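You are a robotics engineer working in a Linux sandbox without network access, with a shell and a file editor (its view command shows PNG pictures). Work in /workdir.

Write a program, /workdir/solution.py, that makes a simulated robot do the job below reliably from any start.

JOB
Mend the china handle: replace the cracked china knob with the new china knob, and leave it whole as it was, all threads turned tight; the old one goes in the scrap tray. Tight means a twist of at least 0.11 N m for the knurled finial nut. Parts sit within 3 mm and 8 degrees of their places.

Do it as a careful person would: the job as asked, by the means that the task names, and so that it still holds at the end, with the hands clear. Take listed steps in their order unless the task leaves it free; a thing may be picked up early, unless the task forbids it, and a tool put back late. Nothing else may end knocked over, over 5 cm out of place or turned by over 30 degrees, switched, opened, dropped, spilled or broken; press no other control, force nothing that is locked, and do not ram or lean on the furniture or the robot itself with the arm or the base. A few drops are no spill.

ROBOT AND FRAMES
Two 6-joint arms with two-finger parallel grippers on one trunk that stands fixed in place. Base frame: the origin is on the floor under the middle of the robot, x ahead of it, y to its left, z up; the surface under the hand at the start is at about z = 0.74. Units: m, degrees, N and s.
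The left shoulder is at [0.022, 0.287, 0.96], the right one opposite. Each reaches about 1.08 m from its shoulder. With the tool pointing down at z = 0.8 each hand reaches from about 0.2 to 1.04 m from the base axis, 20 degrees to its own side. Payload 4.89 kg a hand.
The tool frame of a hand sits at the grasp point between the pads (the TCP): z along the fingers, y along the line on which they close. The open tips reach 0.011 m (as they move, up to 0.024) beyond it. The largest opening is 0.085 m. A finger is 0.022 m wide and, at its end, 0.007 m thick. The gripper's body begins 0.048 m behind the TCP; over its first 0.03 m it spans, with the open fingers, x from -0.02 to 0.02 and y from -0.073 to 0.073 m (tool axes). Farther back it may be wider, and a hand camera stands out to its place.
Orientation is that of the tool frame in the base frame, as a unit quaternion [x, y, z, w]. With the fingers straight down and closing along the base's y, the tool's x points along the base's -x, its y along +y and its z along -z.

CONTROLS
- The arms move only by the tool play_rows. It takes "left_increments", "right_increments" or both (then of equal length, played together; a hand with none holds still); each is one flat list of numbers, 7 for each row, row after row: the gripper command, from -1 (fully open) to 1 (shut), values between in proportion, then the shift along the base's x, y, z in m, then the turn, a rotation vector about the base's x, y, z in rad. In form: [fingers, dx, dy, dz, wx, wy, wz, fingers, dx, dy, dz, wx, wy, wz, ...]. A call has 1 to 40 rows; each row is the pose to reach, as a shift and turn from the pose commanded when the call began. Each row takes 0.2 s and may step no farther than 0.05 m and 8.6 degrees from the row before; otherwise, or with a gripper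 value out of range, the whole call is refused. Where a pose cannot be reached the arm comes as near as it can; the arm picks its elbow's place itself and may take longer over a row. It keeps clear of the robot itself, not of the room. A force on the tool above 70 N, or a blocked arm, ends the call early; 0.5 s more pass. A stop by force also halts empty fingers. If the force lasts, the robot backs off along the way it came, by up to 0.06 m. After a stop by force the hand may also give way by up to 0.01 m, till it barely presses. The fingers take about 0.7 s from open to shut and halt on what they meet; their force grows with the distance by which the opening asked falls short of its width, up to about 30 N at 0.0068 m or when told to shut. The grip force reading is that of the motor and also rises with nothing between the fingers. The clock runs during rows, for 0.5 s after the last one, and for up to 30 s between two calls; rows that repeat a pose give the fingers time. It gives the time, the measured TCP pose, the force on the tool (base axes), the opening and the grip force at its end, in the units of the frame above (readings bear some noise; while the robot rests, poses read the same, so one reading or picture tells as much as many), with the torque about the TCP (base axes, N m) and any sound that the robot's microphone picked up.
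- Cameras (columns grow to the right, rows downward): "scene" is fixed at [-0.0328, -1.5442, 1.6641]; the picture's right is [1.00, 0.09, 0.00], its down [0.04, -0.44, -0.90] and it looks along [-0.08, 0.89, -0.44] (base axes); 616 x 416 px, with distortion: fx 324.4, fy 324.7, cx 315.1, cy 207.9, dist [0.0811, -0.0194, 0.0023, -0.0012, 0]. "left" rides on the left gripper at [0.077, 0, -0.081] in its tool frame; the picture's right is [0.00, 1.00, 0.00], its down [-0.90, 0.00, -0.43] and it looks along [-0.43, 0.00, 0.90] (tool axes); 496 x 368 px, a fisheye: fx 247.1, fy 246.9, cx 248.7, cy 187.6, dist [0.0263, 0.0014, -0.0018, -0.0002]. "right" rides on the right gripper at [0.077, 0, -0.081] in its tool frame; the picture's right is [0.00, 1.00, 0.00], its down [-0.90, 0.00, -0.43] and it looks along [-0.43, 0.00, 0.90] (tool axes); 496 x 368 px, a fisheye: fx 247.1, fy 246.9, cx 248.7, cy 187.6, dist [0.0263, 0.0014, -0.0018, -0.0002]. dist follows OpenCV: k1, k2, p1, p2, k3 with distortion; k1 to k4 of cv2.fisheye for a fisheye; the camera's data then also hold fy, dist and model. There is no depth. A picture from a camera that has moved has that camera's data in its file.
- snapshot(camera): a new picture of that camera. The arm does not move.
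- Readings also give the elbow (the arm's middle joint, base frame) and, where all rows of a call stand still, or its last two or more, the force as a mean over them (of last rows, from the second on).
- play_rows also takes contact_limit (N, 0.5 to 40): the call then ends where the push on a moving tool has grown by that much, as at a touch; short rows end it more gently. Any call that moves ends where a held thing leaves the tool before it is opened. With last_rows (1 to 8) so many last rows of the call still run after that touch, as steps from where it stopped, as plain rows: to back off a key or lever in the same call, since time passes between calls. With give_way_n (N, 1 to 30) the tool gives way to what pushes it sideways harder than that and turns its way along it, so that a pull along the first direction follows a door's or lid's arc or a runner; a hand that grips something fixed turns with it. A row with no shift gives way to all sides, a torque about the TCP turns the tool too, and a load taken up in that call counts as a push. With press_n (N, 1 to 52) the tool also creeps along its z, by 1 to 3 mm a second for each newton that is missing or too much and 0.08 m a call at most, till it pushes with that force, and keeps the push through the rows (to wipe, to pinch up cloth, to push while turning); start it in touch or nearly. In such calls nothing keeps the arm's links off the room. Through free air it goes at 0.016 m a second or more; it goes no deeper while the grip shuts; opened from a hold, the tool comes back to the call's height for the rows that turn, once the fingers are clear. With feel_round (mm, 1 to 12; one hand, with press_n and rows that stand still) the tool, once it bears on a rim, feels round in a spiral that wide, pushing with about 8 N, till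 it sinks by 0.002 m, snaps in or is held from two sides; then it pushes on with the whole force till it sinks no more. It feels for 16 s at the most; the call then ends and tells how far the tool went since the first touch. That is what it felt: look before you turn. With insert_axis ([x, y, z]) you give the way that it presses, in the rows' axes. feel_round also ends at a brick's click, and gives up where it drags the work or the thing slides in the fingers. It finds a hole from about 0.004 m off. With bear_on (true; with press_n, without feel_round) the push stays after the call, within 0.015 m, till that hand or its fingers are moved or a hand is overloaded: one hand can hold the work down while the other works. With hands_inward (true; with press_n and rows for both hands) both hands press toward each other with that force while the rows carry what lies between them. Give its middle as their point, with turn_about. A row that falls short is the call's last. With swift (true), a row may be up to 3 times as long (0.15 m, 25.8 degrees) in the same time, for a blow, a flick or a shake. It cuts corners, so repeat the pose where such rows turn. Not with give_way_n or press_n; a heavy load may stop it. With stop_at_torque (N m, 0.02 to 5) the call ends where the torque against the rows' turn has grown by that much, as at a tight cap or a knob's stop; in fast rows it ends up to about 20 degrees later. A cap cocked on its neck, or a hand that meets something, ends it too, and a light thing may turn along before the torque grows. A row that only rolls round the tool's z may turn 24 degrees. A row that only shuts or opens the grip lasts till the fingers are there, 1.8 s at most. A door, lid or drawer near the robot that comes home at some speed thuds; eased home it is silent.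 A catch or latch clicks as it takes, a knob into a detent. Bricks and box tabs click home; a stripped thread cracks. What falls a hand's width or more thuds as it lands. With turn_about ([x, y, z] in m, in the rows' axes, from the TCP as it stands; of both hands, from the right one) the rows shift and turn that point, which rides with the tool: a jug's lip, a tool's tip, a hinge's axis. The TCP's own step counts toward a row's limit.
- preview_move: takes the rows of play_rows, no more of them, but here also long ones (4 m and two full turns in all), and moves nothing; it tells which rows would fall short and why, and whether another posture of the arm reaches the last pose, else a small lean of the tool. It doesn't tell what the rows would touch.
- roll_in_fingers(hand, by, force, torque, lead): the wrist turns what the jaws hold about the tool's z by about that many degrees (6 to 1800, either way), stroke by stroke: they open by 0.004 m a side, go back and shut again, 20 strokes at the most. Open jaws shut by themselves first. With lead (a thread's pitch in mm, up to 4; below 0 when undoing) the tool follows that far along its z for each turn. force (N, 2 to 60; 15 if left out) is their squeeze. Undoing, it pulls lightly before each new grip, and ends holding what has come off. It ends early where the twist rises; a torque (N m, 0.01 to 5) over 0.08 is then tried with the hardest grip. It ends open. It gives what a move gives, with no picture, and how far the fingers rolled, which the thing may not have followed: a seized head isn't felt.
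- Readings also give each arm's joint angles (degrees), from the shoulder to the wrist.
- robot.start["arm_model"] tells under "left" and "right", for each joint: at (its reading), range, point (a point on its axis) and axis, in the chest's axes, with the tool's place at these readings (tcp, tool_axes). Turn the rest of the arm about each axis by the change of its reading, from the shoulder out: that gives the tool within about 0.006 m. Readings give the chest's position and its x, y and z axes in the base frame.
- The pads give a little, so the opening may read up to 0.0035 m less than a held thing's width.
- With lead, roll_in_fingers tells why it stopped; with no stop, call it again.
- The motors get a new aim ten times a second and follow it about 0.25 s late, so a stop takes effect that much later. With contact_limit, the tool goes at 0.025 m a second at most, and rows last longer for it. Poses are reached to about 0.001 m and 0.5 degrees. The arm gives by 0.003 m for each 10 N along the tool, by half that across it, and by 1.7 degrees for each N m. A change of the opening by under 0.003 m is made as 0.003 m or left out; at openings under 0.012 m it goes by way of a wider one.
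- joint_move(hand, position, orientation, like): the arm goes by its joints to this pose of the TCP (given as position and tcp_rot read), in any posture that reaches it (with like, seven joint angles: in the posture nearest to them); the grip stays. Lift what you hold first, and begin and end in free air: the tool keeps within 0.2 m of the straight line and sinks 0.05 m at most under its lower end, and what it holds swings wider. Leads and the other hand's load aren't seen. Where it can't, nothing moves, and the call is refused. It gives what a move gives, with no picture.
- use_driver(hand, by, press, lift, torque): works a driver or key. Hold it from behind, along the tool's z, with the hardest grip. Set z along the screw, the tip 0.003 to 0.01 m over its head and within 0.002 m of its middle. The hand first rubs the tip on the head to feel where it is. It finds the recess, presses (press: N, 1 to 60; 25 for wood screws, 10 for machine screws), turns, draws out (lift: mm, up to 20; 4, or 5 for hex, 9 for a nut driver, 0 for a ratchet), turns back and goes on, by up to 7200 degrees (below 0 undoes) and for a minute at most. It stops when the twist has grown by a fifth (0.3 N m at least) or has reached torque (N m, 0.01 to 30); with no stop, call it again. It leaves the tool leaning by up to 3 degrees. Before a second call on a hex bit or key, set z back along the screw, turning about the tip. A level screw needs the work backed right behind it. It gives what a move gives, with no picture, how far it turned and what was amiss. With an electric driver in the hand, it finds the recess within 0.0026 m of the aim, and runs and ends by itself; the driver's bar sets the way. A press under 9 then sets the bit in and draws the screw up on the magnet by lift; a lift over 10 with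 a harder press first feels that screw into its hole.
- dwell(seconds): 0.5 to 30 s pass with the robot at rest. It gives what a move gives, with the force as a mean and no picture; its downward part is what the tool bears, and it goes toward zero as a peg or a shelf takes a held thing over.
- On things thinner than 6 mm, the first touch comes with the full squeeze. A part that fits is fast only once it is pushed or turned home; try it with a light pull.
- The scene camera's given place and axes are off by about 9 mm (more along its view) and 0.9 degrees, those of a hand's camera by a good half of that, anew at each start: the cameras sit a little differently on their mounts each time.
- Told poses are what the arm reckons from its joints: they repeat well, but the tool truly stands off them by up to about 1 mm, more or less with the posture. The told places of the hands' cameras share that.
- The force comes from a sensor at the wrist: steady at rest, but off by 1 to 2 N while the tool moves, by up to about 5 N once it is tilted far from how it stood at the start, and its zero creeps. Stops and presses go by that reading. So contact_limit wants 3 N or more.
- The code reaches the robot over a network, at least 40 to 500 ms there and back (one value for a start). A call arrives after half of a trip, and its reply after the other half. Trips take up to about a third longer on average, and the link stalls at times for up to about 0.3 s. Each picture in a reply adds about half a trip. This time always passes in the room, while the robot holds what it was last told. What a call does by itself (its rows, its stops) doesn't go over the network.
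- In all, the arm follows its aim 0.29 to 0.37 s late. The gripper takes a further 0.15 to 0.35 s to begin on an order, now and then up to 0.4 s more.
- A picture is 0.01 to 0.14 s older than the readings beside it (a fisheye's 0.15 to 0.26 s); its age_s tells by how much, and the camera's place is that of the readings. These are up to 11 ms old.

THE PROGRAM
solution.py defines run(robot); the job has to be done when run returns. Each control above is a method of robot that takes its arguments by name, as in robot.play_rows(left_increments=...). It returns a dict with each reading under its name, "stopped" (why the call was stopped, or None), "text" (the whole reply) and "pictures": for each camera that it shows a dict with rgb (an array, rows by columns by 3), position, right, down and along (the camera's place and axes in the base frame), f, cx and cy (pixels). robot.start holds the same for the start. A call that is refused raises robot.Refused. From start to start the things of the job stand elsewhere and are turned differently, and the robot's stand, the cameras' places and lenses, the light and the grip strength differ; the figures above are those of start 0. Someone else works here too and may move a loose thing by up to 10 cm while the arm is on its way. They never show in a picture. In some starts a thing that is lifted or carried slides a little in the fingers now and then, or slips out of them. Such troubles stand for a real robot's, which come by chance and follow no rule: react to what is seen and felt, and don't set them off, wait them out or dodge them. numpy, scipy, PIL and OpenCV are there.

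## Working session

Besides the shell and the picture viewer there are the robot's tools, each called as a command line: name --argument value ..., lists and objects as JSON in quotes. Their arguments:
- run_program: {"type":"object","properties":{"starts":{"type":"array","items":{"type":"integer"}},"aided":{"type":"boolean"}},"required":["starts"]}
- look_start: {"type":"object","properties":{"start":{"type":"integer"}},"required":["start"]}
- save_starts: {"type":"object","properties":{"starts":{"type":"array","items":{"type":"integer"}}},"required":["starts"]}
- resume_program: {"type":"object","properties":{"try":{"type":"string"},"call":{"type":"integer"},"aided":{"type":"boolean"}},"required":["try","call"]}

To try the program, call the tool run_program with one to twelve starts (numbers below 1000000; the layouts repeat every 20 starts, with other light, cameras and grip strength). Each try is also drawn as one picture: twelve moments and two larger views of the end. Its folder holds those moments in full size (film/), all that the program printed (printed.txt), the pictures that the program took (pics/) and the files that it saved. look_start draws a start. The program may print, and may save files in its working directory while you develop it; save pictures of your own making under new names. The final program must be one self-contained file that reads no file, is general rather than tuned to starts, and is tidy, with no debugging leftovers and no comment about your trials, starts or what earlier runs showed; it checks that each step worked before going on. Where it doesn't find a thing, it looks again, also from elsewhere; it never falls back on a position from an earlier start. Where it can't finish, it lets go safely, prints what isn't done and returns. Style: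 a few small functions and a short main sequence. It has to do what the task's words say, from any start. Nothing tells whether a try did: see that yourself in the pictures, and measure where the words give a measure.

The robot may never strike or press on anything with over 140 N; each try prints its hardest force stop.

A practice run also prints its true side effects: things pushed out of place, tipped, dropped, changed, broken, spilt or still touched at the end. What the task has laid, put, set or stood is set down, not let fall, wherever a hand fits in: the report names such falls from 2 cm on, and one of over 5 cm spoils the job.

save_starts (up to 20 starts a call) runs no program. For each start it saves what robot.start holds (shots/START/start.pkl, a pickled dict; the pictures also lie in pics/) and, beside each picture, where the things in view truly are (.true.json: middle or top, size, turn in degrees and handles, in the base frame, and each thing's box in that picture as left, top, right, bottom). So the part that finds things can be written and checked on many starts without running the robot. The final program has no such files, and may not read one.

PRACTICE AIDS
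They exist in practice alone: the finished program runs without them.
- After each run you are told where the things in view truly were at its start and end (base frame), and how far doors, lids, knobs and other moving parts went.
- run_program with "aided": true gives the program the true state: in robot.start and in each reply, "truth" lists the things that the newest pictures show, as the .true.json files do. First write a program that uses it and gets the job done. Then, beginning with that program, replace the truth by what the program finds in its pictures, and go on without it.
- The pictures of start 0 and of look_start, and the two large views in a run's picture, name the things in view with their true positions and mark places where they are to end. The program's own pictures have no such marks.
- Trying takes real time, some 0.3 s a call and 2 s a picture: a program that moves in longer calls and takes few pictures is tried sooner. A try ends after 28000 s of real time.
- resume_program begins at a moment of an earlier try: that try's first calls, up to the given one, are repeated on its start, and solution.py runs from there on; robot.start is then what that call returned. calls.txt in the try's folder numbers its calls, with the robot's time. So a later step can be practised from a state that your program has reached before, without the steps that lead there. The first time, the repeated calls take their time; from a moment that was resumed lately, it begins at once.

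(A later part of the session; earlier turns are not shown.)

View /workdir/dev/m_left0.png

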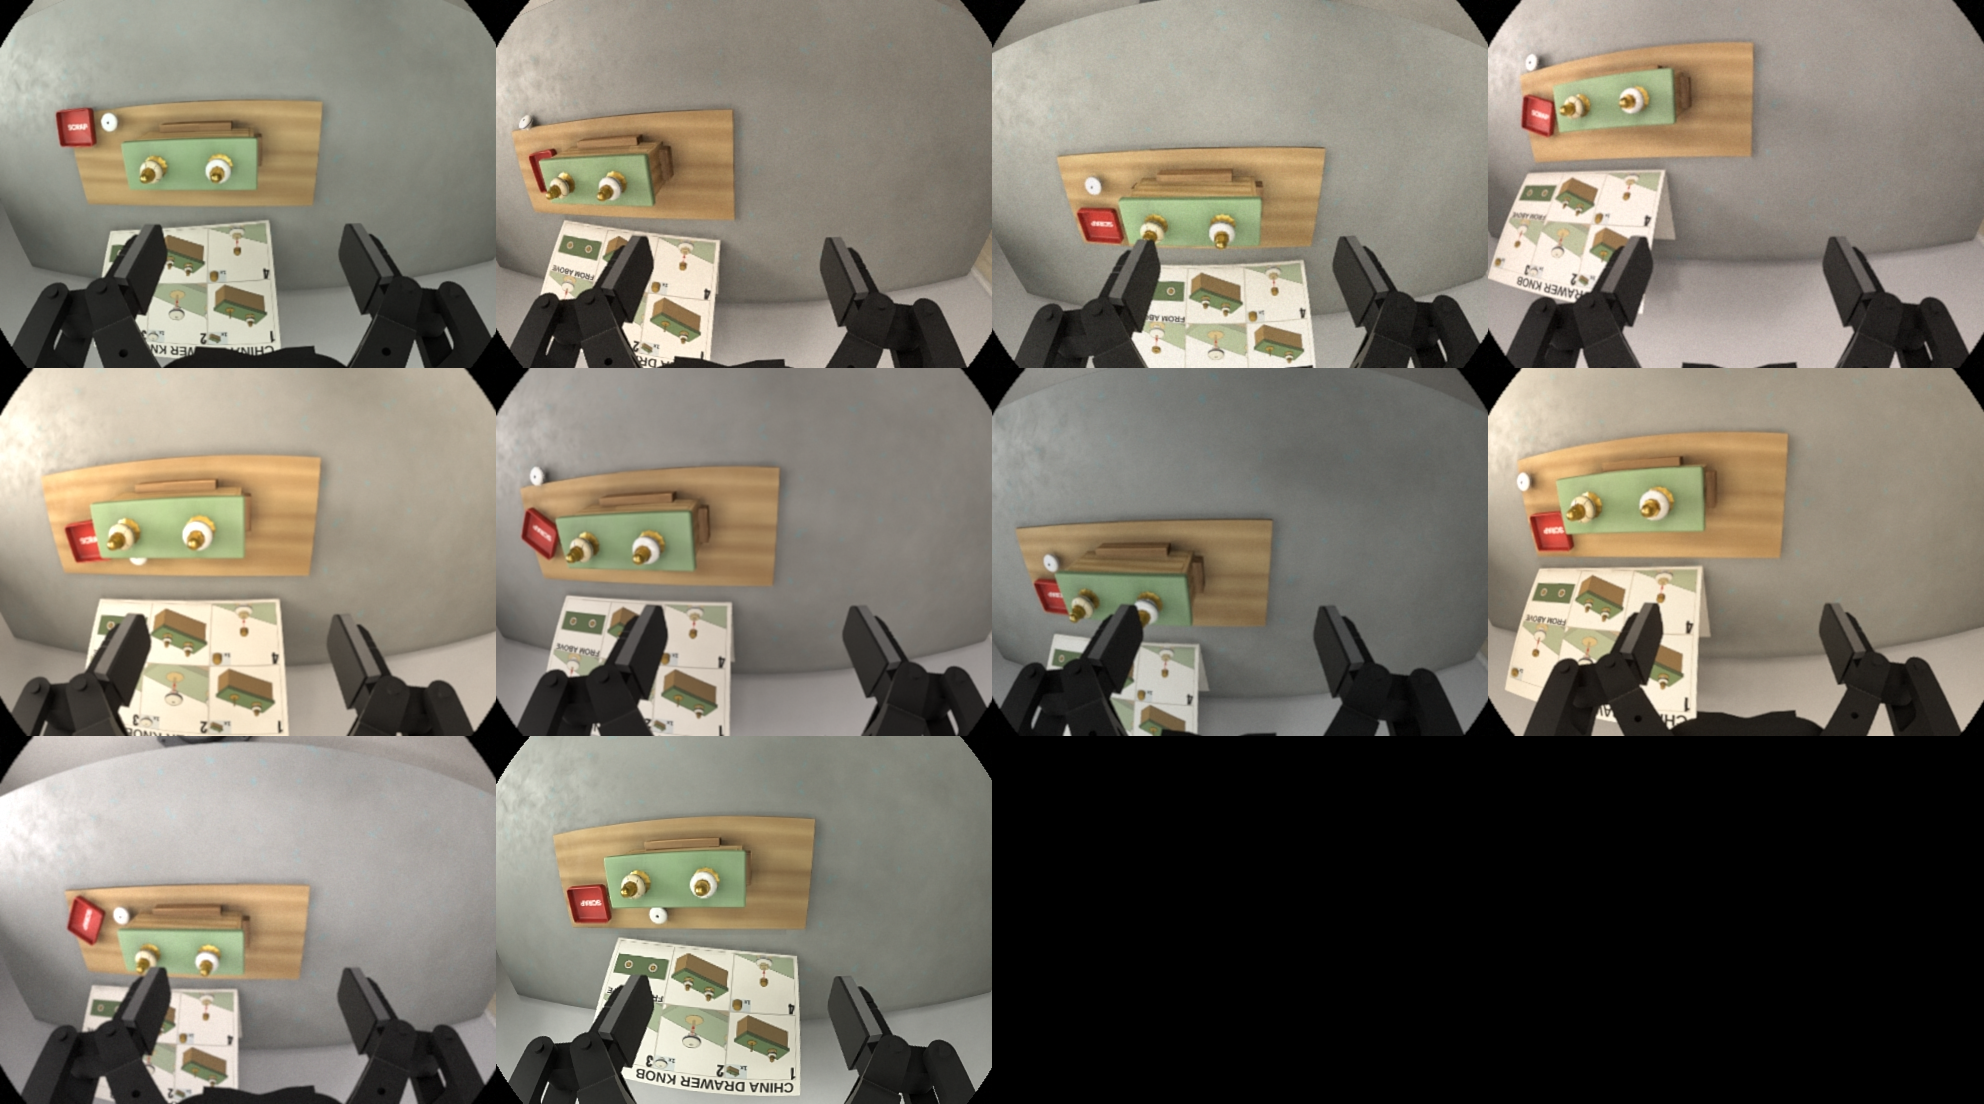

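View /workdir/dev/m_right0.png

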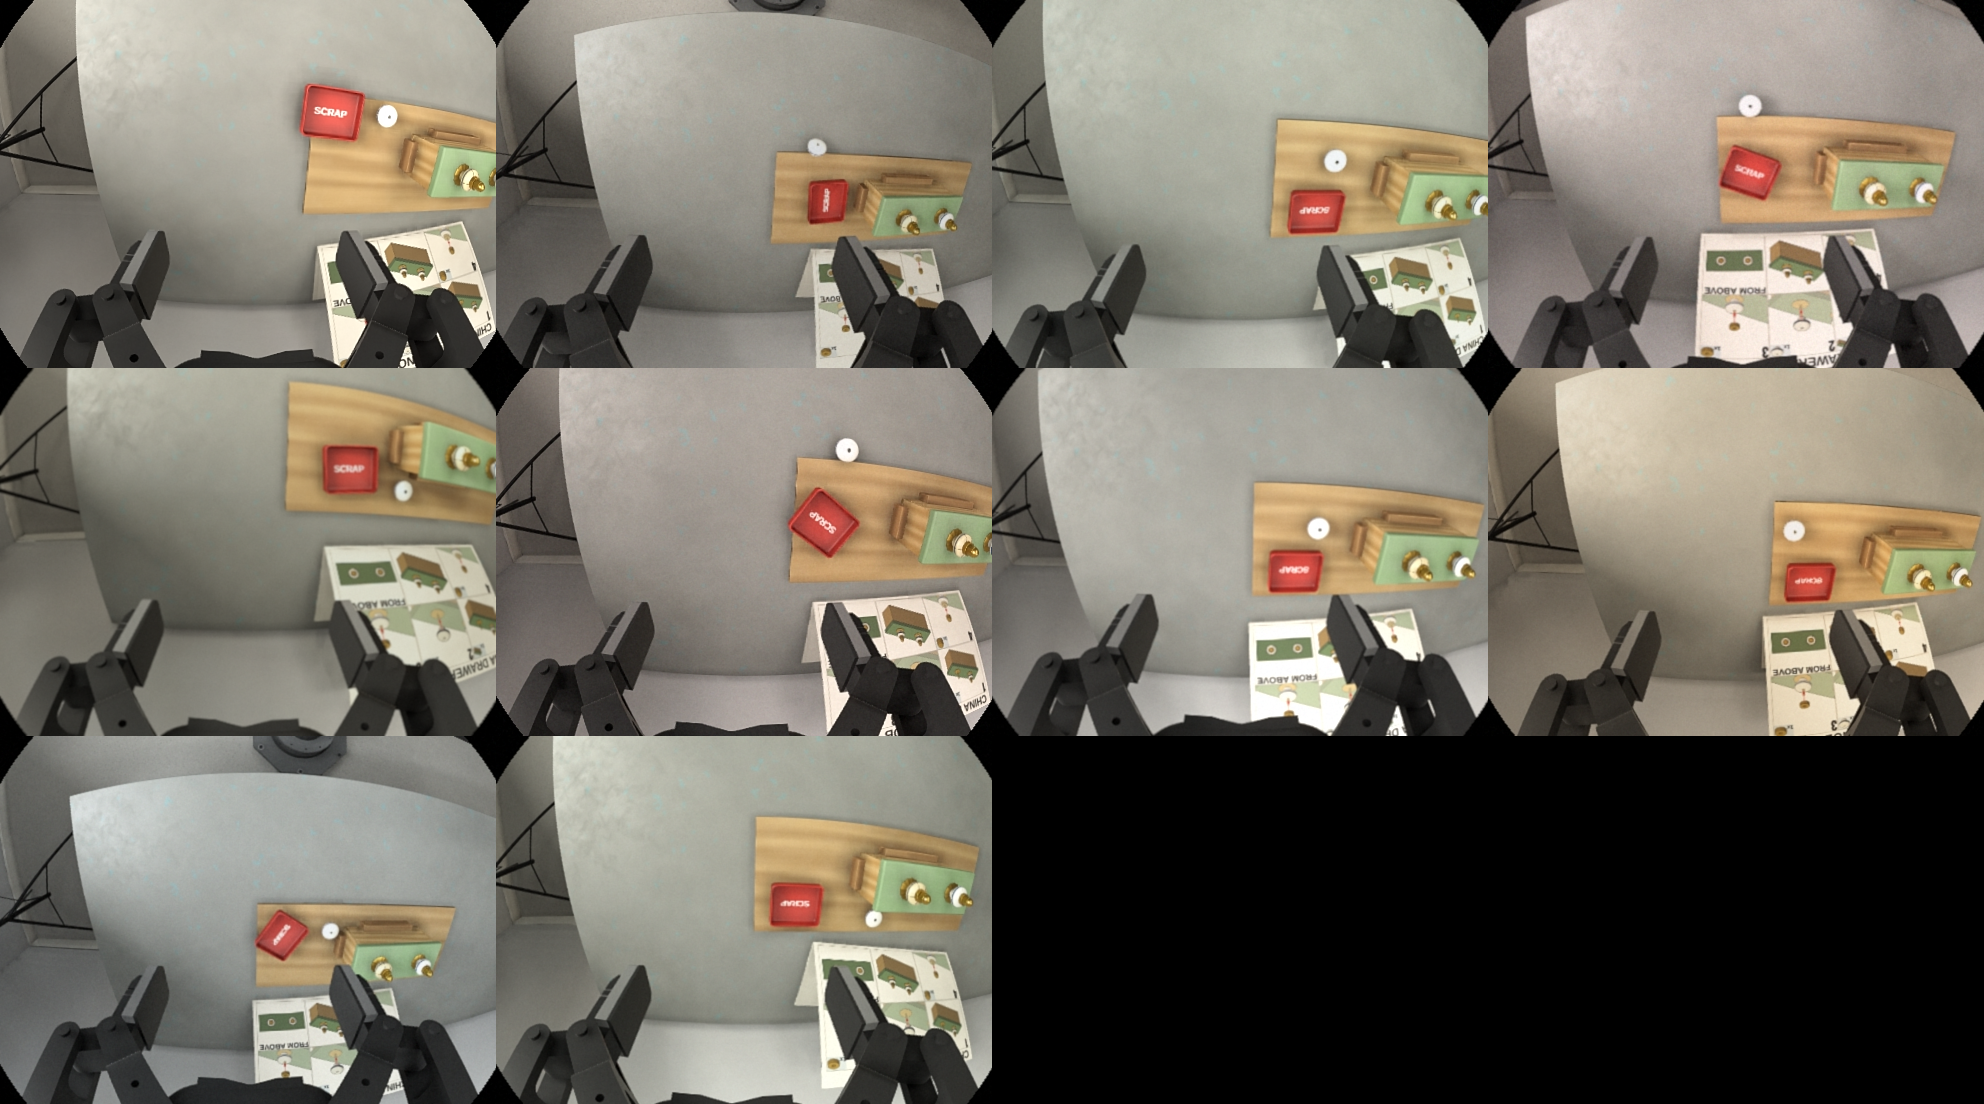

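```bash
cd /workdir; cat > dev/lib.py <<'E'
import numpy as np, cv2
from scipy.spatial.transform import Rotation as Rot
from PIL import Image
DOWN = Rot.from_quat([0,1,0,0])
def ori(yaw=0,pitch=0,roll=0):
    return Rot.from_euler('z',yaw,degrees=True)*Rot.from_euler('y',pitch,degrees=True)*Rot.from_euler('x',roll,degrees=True)*DOWN
class Arm:
    def __init__(s,robot,side):
        s.r=robot; s.side=side; s.last=robot.start
        s.p=np.array(robot.start[side+'_position'],float); s.R=Rot.from_quat(robot.start[side+'_tcp_rot']); s.g=-1.0
    def get(s,k): return np.array(s.last[s.side+'_'+k])
    def move(s,p=None,R=None,g=None,step=0.04,hold=0,**kw):
        p=s.p if p is None else np.array(p,float); R=s.R if R is None else R; g=s.g if g is None else g
        d=p-s.p; w=(R*s.R.inv()).as_rotvec()
        n=max(1,int(np.ceil(np.linalg.norm(d)/step)),int(np.ceil(np.degrees(np.linalg.norm(w))/8)))
        rows=[]
        for i in list(range(1,n+1))+[n]*hold: rows+=[g,*(d*i/n),*(w*i/n)]
        s.last=s.r.play_rows(**{s.side+'_increments':[float(v) for v in rows]},**kw)
        s.g=g
        if s.last['stopped']: s.sync()
        else: s.p=p; s.R=R
        return s.last
    def sync(s):
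        s.p=s.get('position'); s.R=Rot.from_quat(s.get('tcp_rot'))
    def snap(s):
        return s.r.snapshot(camera=s.side)['pictures'][s.side]
    def show(s,tag=''):
        l=s.last
        print(tag,'t',l['time_s'],'p',s.get('position'),'q',s.get('tcp_rot'),'F',s.get('ft_force'),'M',s.get('moment'),'open',s.get('opening'),s.get('gripper_force'),'stop',l['stopped'])
def truth(rep,name):
    for t in rep['truth']:
        if t['name']==name and 'centre' in t: return t
E
cat > dev/ex1.py <<'E'
def run(robot):
    R=Arm(robot,'right'); L=Arm(robot,'left')
    print(type(robot.start['truth']), robot.start['truth'])
    k=np.array([0.61,-0.02,0.87]); nk=np.array([0.54,-0.149,0.762])
    r=L.move([0.5,0.35,1.15]); print(r['text']); print(r.keys(), r['pictures'].keys())
    R.move([0.58,-0.02,1.08]); R.snap()
    R.move([0.61,-0.02,0.95]); R.snap()
    R.move([0.61,-0.02,0.925]); R.snap()
    R.move([0.61,-0.02,1.0]); 
    R.move([0.64,0.0,1.0],ori(0,-35)); R.snap()
    R.move([0.58,-0.02,0.94],ori(0,-45)); R.snap()
    R.move([0.52,-0.15,0.98],ori(0,0)); 
    R.move([0.54,-0.149,0.80],ori(0,0)); R.snap()
    R.move([0.51,-0.149,0.80],ori(0,-45)); R.snap()
    R.move([0.51,-0.149,1.0],ori(0,0))
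E
cat dev/lib.py dev/ex1.py > solution.py
```

```text
(no output)
```

run_program --starts '[0]' --aided true

```text
start 0: the program ran to its end; ended at 25 s after 18 calls; force stops 0; side effects: none; picture: runs/002_start0/film.png
truly, at the start (base frame, m): china knob middle [0.54, -0.149, 0.762], turned 58.0 degrees; brass collar middle [0.61, -0.02, 0.888], turned -90.0 degrees; knurled finial nut middle [0.61, -0.02, 0.901], turned -90.0 degrees; cracked china knob middle [0.61, -0.02, 0.87], turned -90.0 degrees; scrap tray top [0.544, -0.25, 0.753], turned 86.0 degrees; scrap tray middle [0.544, -0.25, 0.76], turned 86.0 degrees; painted drawer middle [0.61, 0.035, 0.829], turned -90.0 degrees; drawer work board middle [0.63, 0.0, 0.759], turned -90.0 degrees
truly, at the end (base frame, m): china knob middle [0.54, -0.149, 0.762], turned 58.0 degrees; brass collar middle [0.61, -0.02, 0.888], turned -90.0 degrees; knurled finial nut middle [0.61, -0.02, 0.901], turned -90.0 degrees; cracked china knob middle [0.61, -0.02, 0.87], turned -90.0 degrees; scrap tray top [0.544, -0.25, 0.753], turned 86.0 degrees; scrap tray middle [0.544, -0.25, 0.76], turned 86.0 degrees; painted drawer middle [0.61, 0.035, 0.829], turned -90.0 degrees; drawer work board middle [0.63, 0.0, 0.759], turned -90.0 degrees; drawer knob leaflet middle [0.903, -0.017, 0.873], turned -84.0 degrees
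<class 'list'> [{'name': 'china knob', 'centre': [0.54, -0.149, 0.762], 'size': [0.039, 0.037, 0.027], 'yaw': 58.0, 'tilt': 0, 'foot_top_z': [0.749, 0.776]}, {'name': 'brass collar', 'centre': [0.61, -0.02, 0.888], 'size': [0.023, 0.022, 0.008], 'yaw': -90.0, 'tilt': 0, 'foot_top_z': [0.884, 0.892]}, {'name': 'knurled finial nut', 'centre': [0.61, -0.02, 0.901], 'size': [0.017, 0.016, 0.018], 'yaw': -90.0, 'tilt': 0, 'foot_top_z': [0.892, 0.91]}, {'name': 'cracked china knob', 'centre': [0.61, -0.02, 0.87], 'size': [0.039, 0.037, 0.027], 'yaw': -90.0, 'tilt': 0, 'foot_top_z': [0.857, 0.884]}, {'name': 'scrap tray', 'top': [0.544, -0.25, 0.753], 'size': [0.094, 0.079], 'yaw': 86.0}, {'name': 'scrap tray', 'centre': [0.544, -0.25, 0.76], 'size': [0.1, 0.085, 0.022], 'yaw': 86.0, 'tilt': 0, 'foot_top_z': [0.749, 0.771]}, {'name': 'painted drawer', 'centre': [0.61, 0.035, 0.829], 'size': [0.232, 0.09, 0.16], 'yaw': -90.0, 'tilt': 0, 'foot_top_z': [0.749, 0.909]}, {'name': 'drawer work board', 'centre': [0.63, 0.0, 0.759], 'size': [0.56, 0.23, 0.039], 'yaw': -90.0, 'tilt': 0, 'foot_top_z': [0.74, 0.779]}]
time_s: 2.0
left_position: [0.4991, 0.3501, 1.15]
left_tcp_rot: [-0.001, 1.0, -0.003, 0.001]
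left_ft_force: [-0.4, -0.2, 0.4]
left_moment: [0.04, -0.06, -0.01]
left_opening: 0.0851
left_gripper_force: 0.1
left_joint angles: [-8.7, -9.3, 0.0, 97.4, 88.2, 89.7, -8.6]
left_elbow: [-0.007, 0.4031, 1.3791]
right_position: [0.5678, -0.3853, 1.0765]
right_tcp_rot: [-0.001, 1.0, -0.002, 0.001]
right_ft_force: [0.0, 0.4, 0.0]
right_moment: [-0.06, -0.03, -0.01]
right_opening: 0.0851
right_gripper_force: 0.1
right_joint angles: [-11.3, 0.6, 0.0, 99.2, 100.0, 90.1, -11.4]
right_elbow: [0.065, -0.4141, 1.3851]
left joints allow a turn about the tool's z of: [160.0, -180.0]
chest position: [-0.0001, 0.0, 0.96]
chest axes: [[1.0, 0.0, 0.0001], [0.0, 1.0, 0.0], [-0.0001, 0.0, 1.0]]
dict_keys(['stopped', 'text', 'time_s', 'left_position', 'left_tcp_rot', 'left_ft_force', 'left_moment', 'left_opening', 'left_gripper_force', 'left_joint angles', 'left_elbow', 'right_position', 'right_tcp_rot', 'right_ft_force', 'right_moment', 'right_opening', 'right_gripper_force', 'right_joint angles', 'right_elbow', "left joints allow a turn about the tool's z of", 'chest position', 'chest axes', 'truth', 'pictures']) dict_keys([])
```

```bash
cd /workdir; ls -R runs/002_start0 | head -60; cat runs/002_start0/calls.txt | cut -c1-200; cat > dev/mont.py <<'E'
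import sys, glob, numpy as np
from PIL import Image
out=sys.argv[1]; cols=int(sys.argv[2]); sc=float(sys.argv[3]); fs=sys.argv[4:]
ims=[Image.open(f).convert('RGB') for f in fs]
w=max(i.width for i in ims); h=max(i.height for i in ims)
w=int(w*sc);h=int(h*sc)
rows=(len(ims)+cols-1)//cols
M=Image.new('RGB',(w*cols,h*rows))
for k,i in enumerate(ims): M.paste(i.resize((int(i.width*sc),int(i.height*sc)),Image.LANCZOS),((k%cols)*w,(k//cols)*h))
M.save(out)
E
python3 dev/mont.py dev/m.png 3 1.3 $(ls runs/002_start0/pics/*right.png | tail -7)
```

```text
runs/002_start0:
calls.txt
film
film.png
pics
printed.txt
solution.py

runs/002_start0/film:
00_0s.png
01_0s.png
02_5s.png
03_5s.png
04_11s.png
05_11s.png
06_17s.png
07_17s.png
08_25s.png
09_25s.png
10_25s.png
11_25s.png

runs/002_start0/pics:
000_left.json
000_left.png
000_right.json
000_right.png
000_scene.json
000_scene.png
003_right.json
003_right.png
006_right.json
006_right.png
008_right.json
008_right.png
012_right.json
012_right.png
014_right.json
014_right.png
018_right.json
018_right.png
020_right.json
020_right.png
1 2.0 s play_rows
2 4.9 s play_rows
3 5.2 s snapshot
4 7.1 s play_rows
5 7.5 s snapshot
6 8.8 s play_rows
7 9.2 s snapshot
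8 10.6 s play_rows
9 12.7 s play_rows
10 13.0 s snapshot
11 14.7 s play_rows
12 15.0 s snapshot
13 17.5 s play_rows
14 19.4 s play_rows
15 19.8 s snapshot
16 22.1 s play_rows
17 22.4 s snapshot
18 24.9 s play_rows
```

View /workdir/dev/m.png

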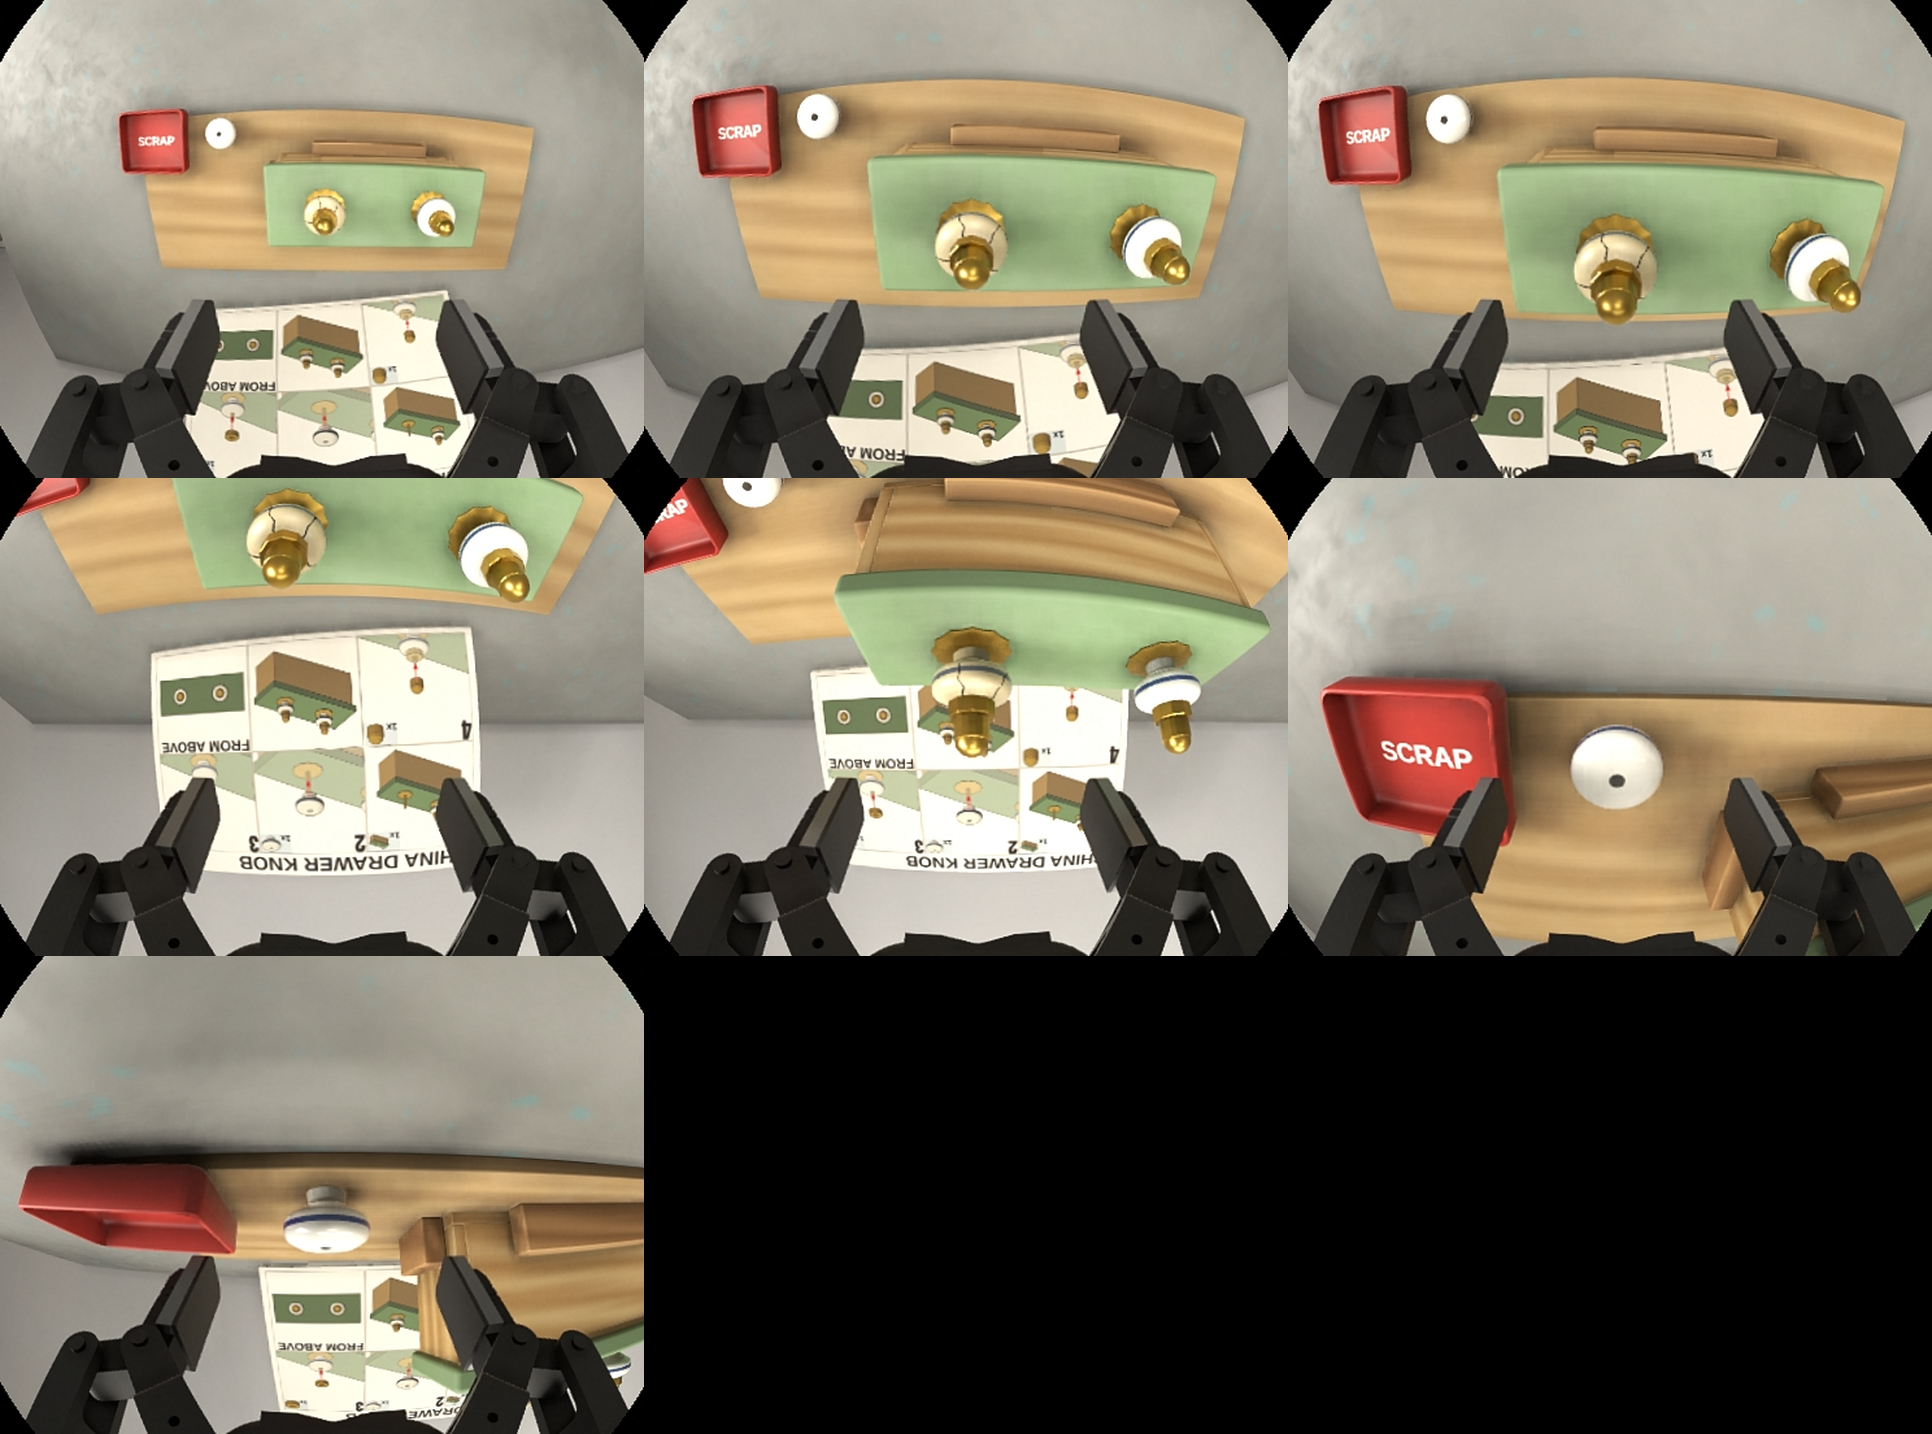

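```bash
cd /workdir; python3 -c "
from PIL import Image
a=Image.open('runs/002_start0/pics/014_right.png').crop((200,100,300,230)).rotate(180).resize((600,780),Image.LANCZOS)
b=Image.open('runs/002_start0/pics/020_right.png').crop((200,140,300,270)).rotate(180).resize((600,780),Image.LANCZOS)
c=Image.open('runs/002_start0/pics/008_right.png').crop((200,140,300,270)).rotate(180).resize((600,780),Image.LANCZOS)
M=Image.new('RGB',(1800,780));M.paste(a,(0,0));M.paste(b,(600,0));M.paste(c,(1200,0));M.save('dev/m.png')
"; python3 dev/mont.py dev/m2.png 2 1.4 runs/002_start0/film/02* runs/002_start0/film/06*; python3 -c "
from PIL import Image; print(Image.open('/workdir/runs/002_start0/film.png').size)"
```

```text
(1280, 1000)
```

View /workdir/dev/m.png

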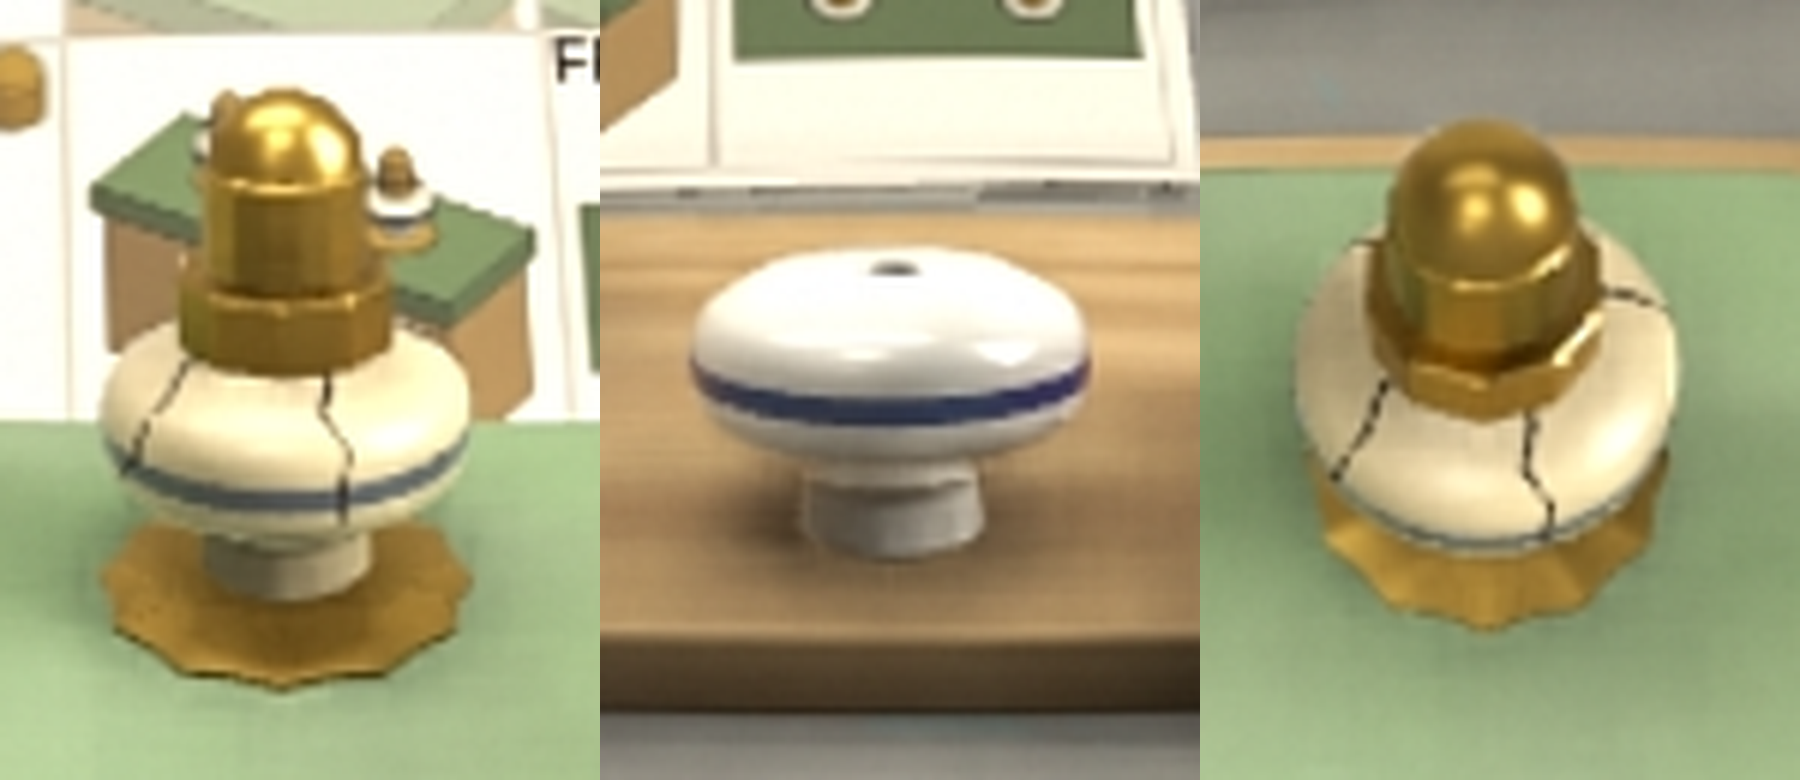

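View /workdir/runs/002_start0/film.png

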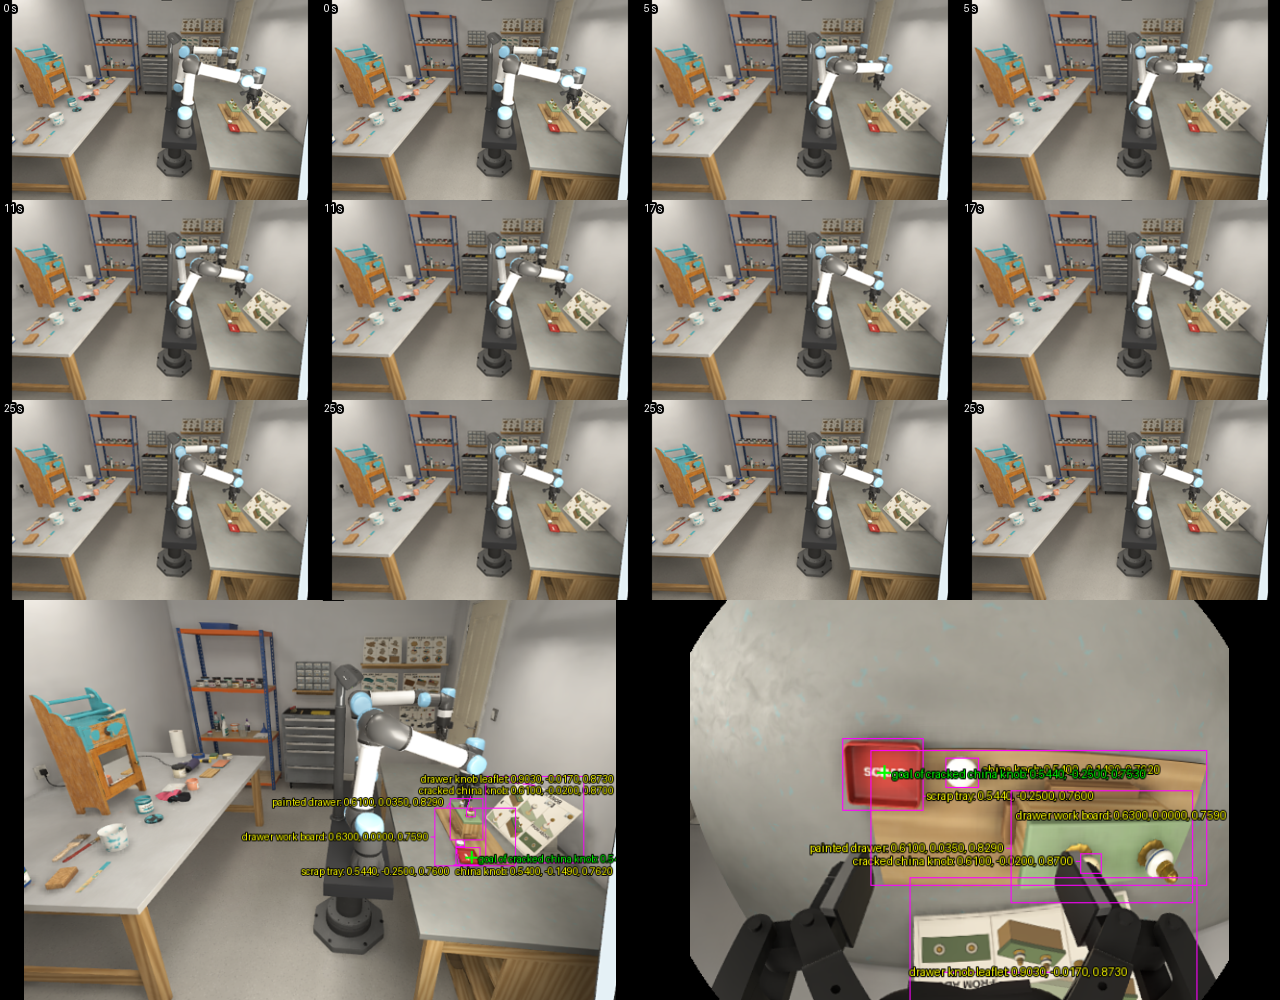

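```bash
cd /workdir; cat > dev/ex2.py <<'E'
def G(w): return float(np.clip(1-2*w/0.085,-1,1))
def run(robot):
    R=Arm(robot,'right'); L=Arm(robot,'left')
    L.move([0.5,0.40,1.15])
    R.move([0.45,-0.38,0.80])
    for w in [0.085,0.06,0.05,0.038,0.03,0.022,0.016,0.0]:
        R.move([0.45,-0.38,0.772],g=G(w),hold=5)
        R.move([0.45,-0.38,0.745],step=0.001,contact_limit=4); R.show(f'touch {w}')
        R.move([0.45,-0.38,0.772])
    R.move([0.45,-0.38,1.0],g=G(0.03))
    R.move([0.61,-0.02,0.96]); R.snap()
    R.move([0.61,-0.02,0.918],hold=2); R.show('at'); R.snap()
    R.move(g=1,hold=5); R.show('grip'); R.snap()
    r=robot.roll_in_fingers(hand='right',by=-720,lead=-0.8); print(r['text']); R.last=r; R.snap()
E
cat dev/lib.py dev/ex2.py > solution.py
```

```text
(no output)
```

run_program --starts '[0]' --aided true

```text
start 0: the program ran to its end; ended at 125 s after 35 calls; force stops 0; side effects: none; picture: runs/003_start0/film.png
truly, at the start (base frame, m): china knob middle [0.54, -0.149, 0.762], turned 58.0 degrees; brass collar middle [0.61, -0.02, 0.888], turned -90.0 degrees; knurled finial nut middle [0.61, -0.02, 0.901], turned -90.0 degrees; cracked china knob middle [0.61, -0.02, 0.87], turned -90.0 degrees; scrap tray top [0.544, -0.25, 0.753], turned 86.0 degrees; scrap tray middle [0.544, -0.25, 0.76], turned 86.0 degrees; painted drawer middle [0.61, 0.035, 0.829], turned -90.0 degrees; drawer work board middle [0.63, 0.0, 0.759], turned -90.0 degrees
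truly, at the end (base frame, m): china knob middle [0.54, -0.149, 0.762], turned 58.0 degrees; brass collar middle [0.611, -0.02, 0.888], turned -90.0 degrees; knurled finial nut middle [0.611, -0.02, 0.903], turned -91.0 degrees; cracked china knob middle [0.611, -0.02, 0.87], turned -90.0 degrees; scrap tray top [0.544, -0.25, 0.753], turned 86.0 degrees; painted drawer middle [0.61, 0.035, 0.829], turned -90.0 degrees; drawer work board middle [0.63, 0.0, 0.759], turned -90.0 degrees; scrap tray middle [0.544, -0.25, 0.76], turned 86.0 degrees; drawer knob leaflet middle [0.903, -0.017, 0.873], turned -84.0 degrees
 0.05  0.04 -0.01] open 0.0384 0.1 stop stopped in row 13 (right hand): the force on the tool changed by as much as was asked; the commanded pose now lies on the row's line, as far along as the tool got
touch 0.03 t 41.0 p [ 0.4498 -0.3795  0.764 ] q [-0.001  1.    -0.002  0.001] F [ 0.6 -0.1  0.7] M [0.01 0.05 0.  ] open 0.0304 0.1 stop stopped in row 11 (right hand): the force on the tool changed by as much as was asked; the commanded pose now lies on the row's line, as far along as the tool got
touch 0.022 t 47.4 p [ 0.45   -0.3802  0.7644] q [-0.001  1.    -0.002  0.001] F [-0.3  0.   1.3] M [-0.02  0.    0.01] open 0.0223 0.0 stop stopped in row 9 (right hand): the force on the tool changed by as much as was asked; the commanded pose now lies on the row's line, as far along as the tool got
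touch 0.016 t 53.7 p [ 0.4498 -0.3802  0.7648] q [-0.001  1.    -0.002  0.002] F [0.3 0.1 0.4] M [-0.02  0.01  0.  ] open 0.0163 0.0 stop stopped in row 10 (right hand): the force on the tool changed by as much as was asked; the commanded pose now lies on the row's line, as far along as the tool got
touch 0.0 t 60.2 p [ 0.4501 -0.3803  0.7643] q [-0.001  1.    -0.002  0.002] F [0.4 0.5 0.9] M [-0.06  0.03  0.01] open 0.0 22.1 stop stopped in row 10 (right hand): the force on the tool changed by as much as was asked; the commanded pose now lies on the row's line, as far along as the tool got
at t 68.8 p [ 0.6102 -0.0195  0.918 ] q [-0.001  1.    -0.001  0.002] F [-0.2  0.2  0.3] M [-0.03 -0.02  0.  ] open 0.0299 0.1 stop None
grip t 71.9 p [ 0.6102 -0.0198  0.9181] q [-0.001  1.    -0.002  0.002] F [ 0.  -1.5  0.8] M [-0.09 -0.03 -0.01] open 0.0168 30.0 stop None
time_s: 123.9
left_position: [0.4999, 0.3999, 1.1497]
left_tcp_rot: [-0.001, 1.0, 0.0, 0.0]
left_ft_force: [-0.6, -0.6, -0.5]
left_mean force: [-0.77, -0.44, -0.56]
left_moment: [0.06, -0.07, -0.01]
left_opening: 0.0851
left_gripper_force: 0.1
left_joint angles: [-15.1, -9.8, 0.0, 97.9, 88.1, 90.0, -15.1]
left_elbow: [-0.0079, 0.3941, 1.3792]
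right_position: [0.6109, -0.0206, 0.9208]
right_tcp_rot: [1.0, -0.001, 0.003, -0.001]
right_ft_force: [-0.2, -0.1, -0.3]
right_mean force: [-0.21, 0.09, -0.13]
right_moment: [0.0, -0.03, 0.0]
right_opening: 0.026
right_gripper_force: 0.2
right_joint angles: [24.6, 29.7, 0.0, 85.5, 115.7, 90.0, -155.3]
right_elbow: [0.2481, -0.3259, 1.3291]
chest position: [-0.0, 0.0, 0.96]
chest axes: [[1.0, 0.0, 0.0], [0.0, 1.0, 0.0], [0.0, 0.0, 1.0]]
fingers rolled: -720.0
strokes: 5
```

```bash
cd /workdir; grep touch runs/003_start0/printed.txt | cut -c1-170; tail -8 runs/003_start0/calls.txt; python3 dev/mont.py dev/m.png 2 1.5 $(ls runs/003_start0/pics/*right.png | tail -4)
```

```text
touch 0.085 t 12.7 p [ 0.4498 -0.38    0.7515] q [-0.001  1.    -0.001  0.001] F [-0.3 -0.5  0.6] M [ 0.05 -0.01  0.01] open 0.0851 0.2 stop stopped in row 25 (right hand
touch 0.06 t 20.5 p [ 0.4501 -0.3802  0.7593] q [-0.001  1.    -0.002  0.001] F [-0.2  0.   0.3] M [ 0.01 -0.04  0.02] open 0.0605 0.0 stop stopped in row 16 (right hand)
touch 0.05 t 27.3 p [ 0.45   -0.3801  0.7613] q [-0.001  1.    -0.002  0.001] F [0.1 0.2 0.7] M [-0.01 -0.01  0.  ] open 0.0504 0.1 stop stopped in row 13 (right hand): t
touch 0.038 t 34.4 p [ 0.4498 -0.3803  0.7632] q [-0.001  1.    -0.002  0.001] F [ 0.4 -0.3  0.8] M [ 0.05  0.04 -0.01] open 0.0384 0.1 stop stopped in row 13 (right hand
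touch 0.03 t 41.0 p [ 0.4498 -0.3795  0.764 ] q [-0.001  1.    -0.002  0.001] F [ 0.6 -0.1  0.7] M [0.01 0.05 0.  ] open 0.0304 0.1 stop stopped in row 11 (right hand): t
touch 0.022 t 47.4 p [ 0.45   -0.3802  0.7644] q [-0.001  1.    -0.002  0.001] F [-0.3  0.   1.3] M [-0.02  0.    0.01] open 0.0223 0.0 stop stopped in row 9 (right hand)
touch 0.016 t 53.7 p [ 0.4498 -0.3802  0.7648] q [-0.001  1.    -0.002  0.002] F [0.3 0.1 0.4] M [-0.02  0.01  0.  ] open 0.0163 0.0 stop stopped in row 10 (right hand): 
touch 0.0 t 60.2 p [ 0.4501 -0.3803  0.7643] q [-0.001  1.    -0.002  0.002] F [0.4 0.5 0.9] M [-0.06  0.03  0.01] open 0.0 22.1 stop stopped in row 10 (right hand): the 
28 66.6 s play_rows
29 66.9 s snapshot
30 68.8 s play_rows
31 69.1 s snapshot
32 71.9 s play_rows
33 72.2 s snapshot
34 123.9 s roll_in_fingers
35 124.3 s snapshot
```

View /workdir/dev/m.png

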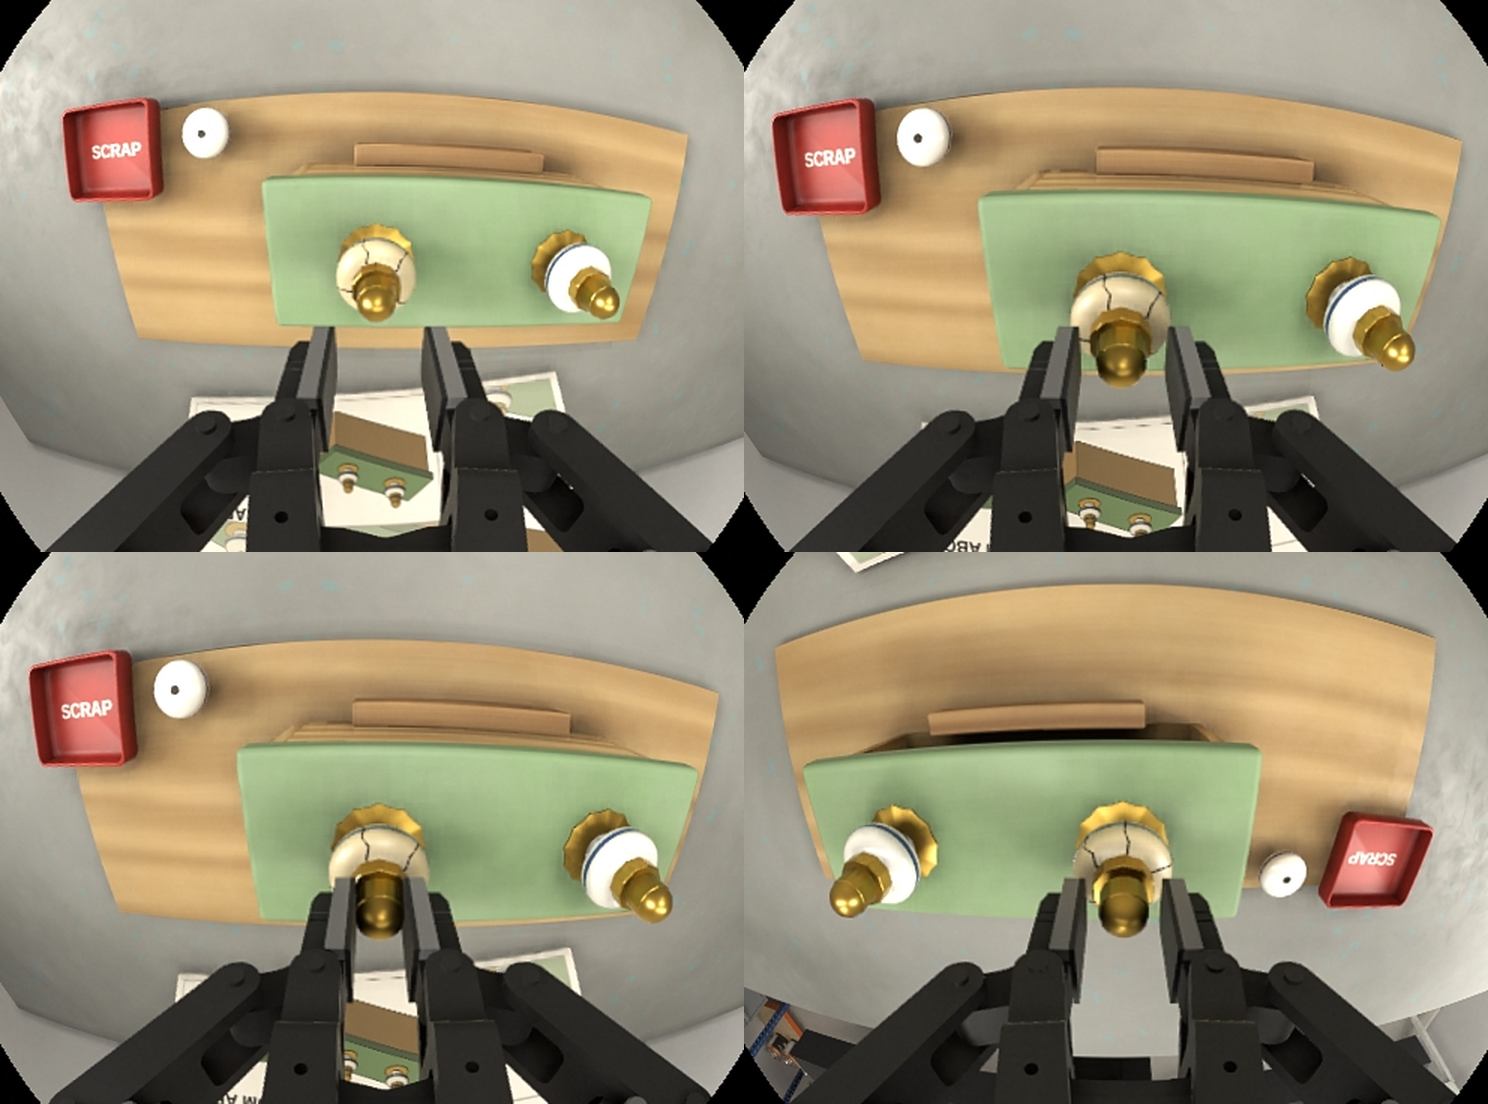

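```bash
cd /workdir; cat > dev/ex3.py <<'E'
def G(w): return float(np.clip(1-2*w/0.085,-1,1))
def brief(r,side='right'):
    print('\n'.join(l for l in r['text'].split('\n') if not l.startswith(('left','chest'))))
    for t in r.get('truth',[]):
        if 'centre' in t and ('nut' in t['name'] or 'collar' in t['name'] or 'china' in t['name']): print('  ',t)
def run(robot):
    R=Arm(robot,'right'); L=Arm(robot,'left')
    for i in range(4):
        r=robot.roll_in_fingers(hand='right',by=-1080,lead=-1.0); R.last=r; brief(r); r=robot.snapshot(camera='right'); brief(r)
        if R.get('opening')<0.02: break
    R.sync(); R.g=1
    R.move(R.p+[0,0,0.03],step=0.01); R.show(); r=robot.snapshot(camera='right'); brief(r)
    R.move(R.p+[0,0,0.03],ori(0)); R.show(); r=robot.snapshot(camera='right'); brief(r)
E
cat dev/lib.py dev/ex3.py > solution.py
```

```text
(no output)
```

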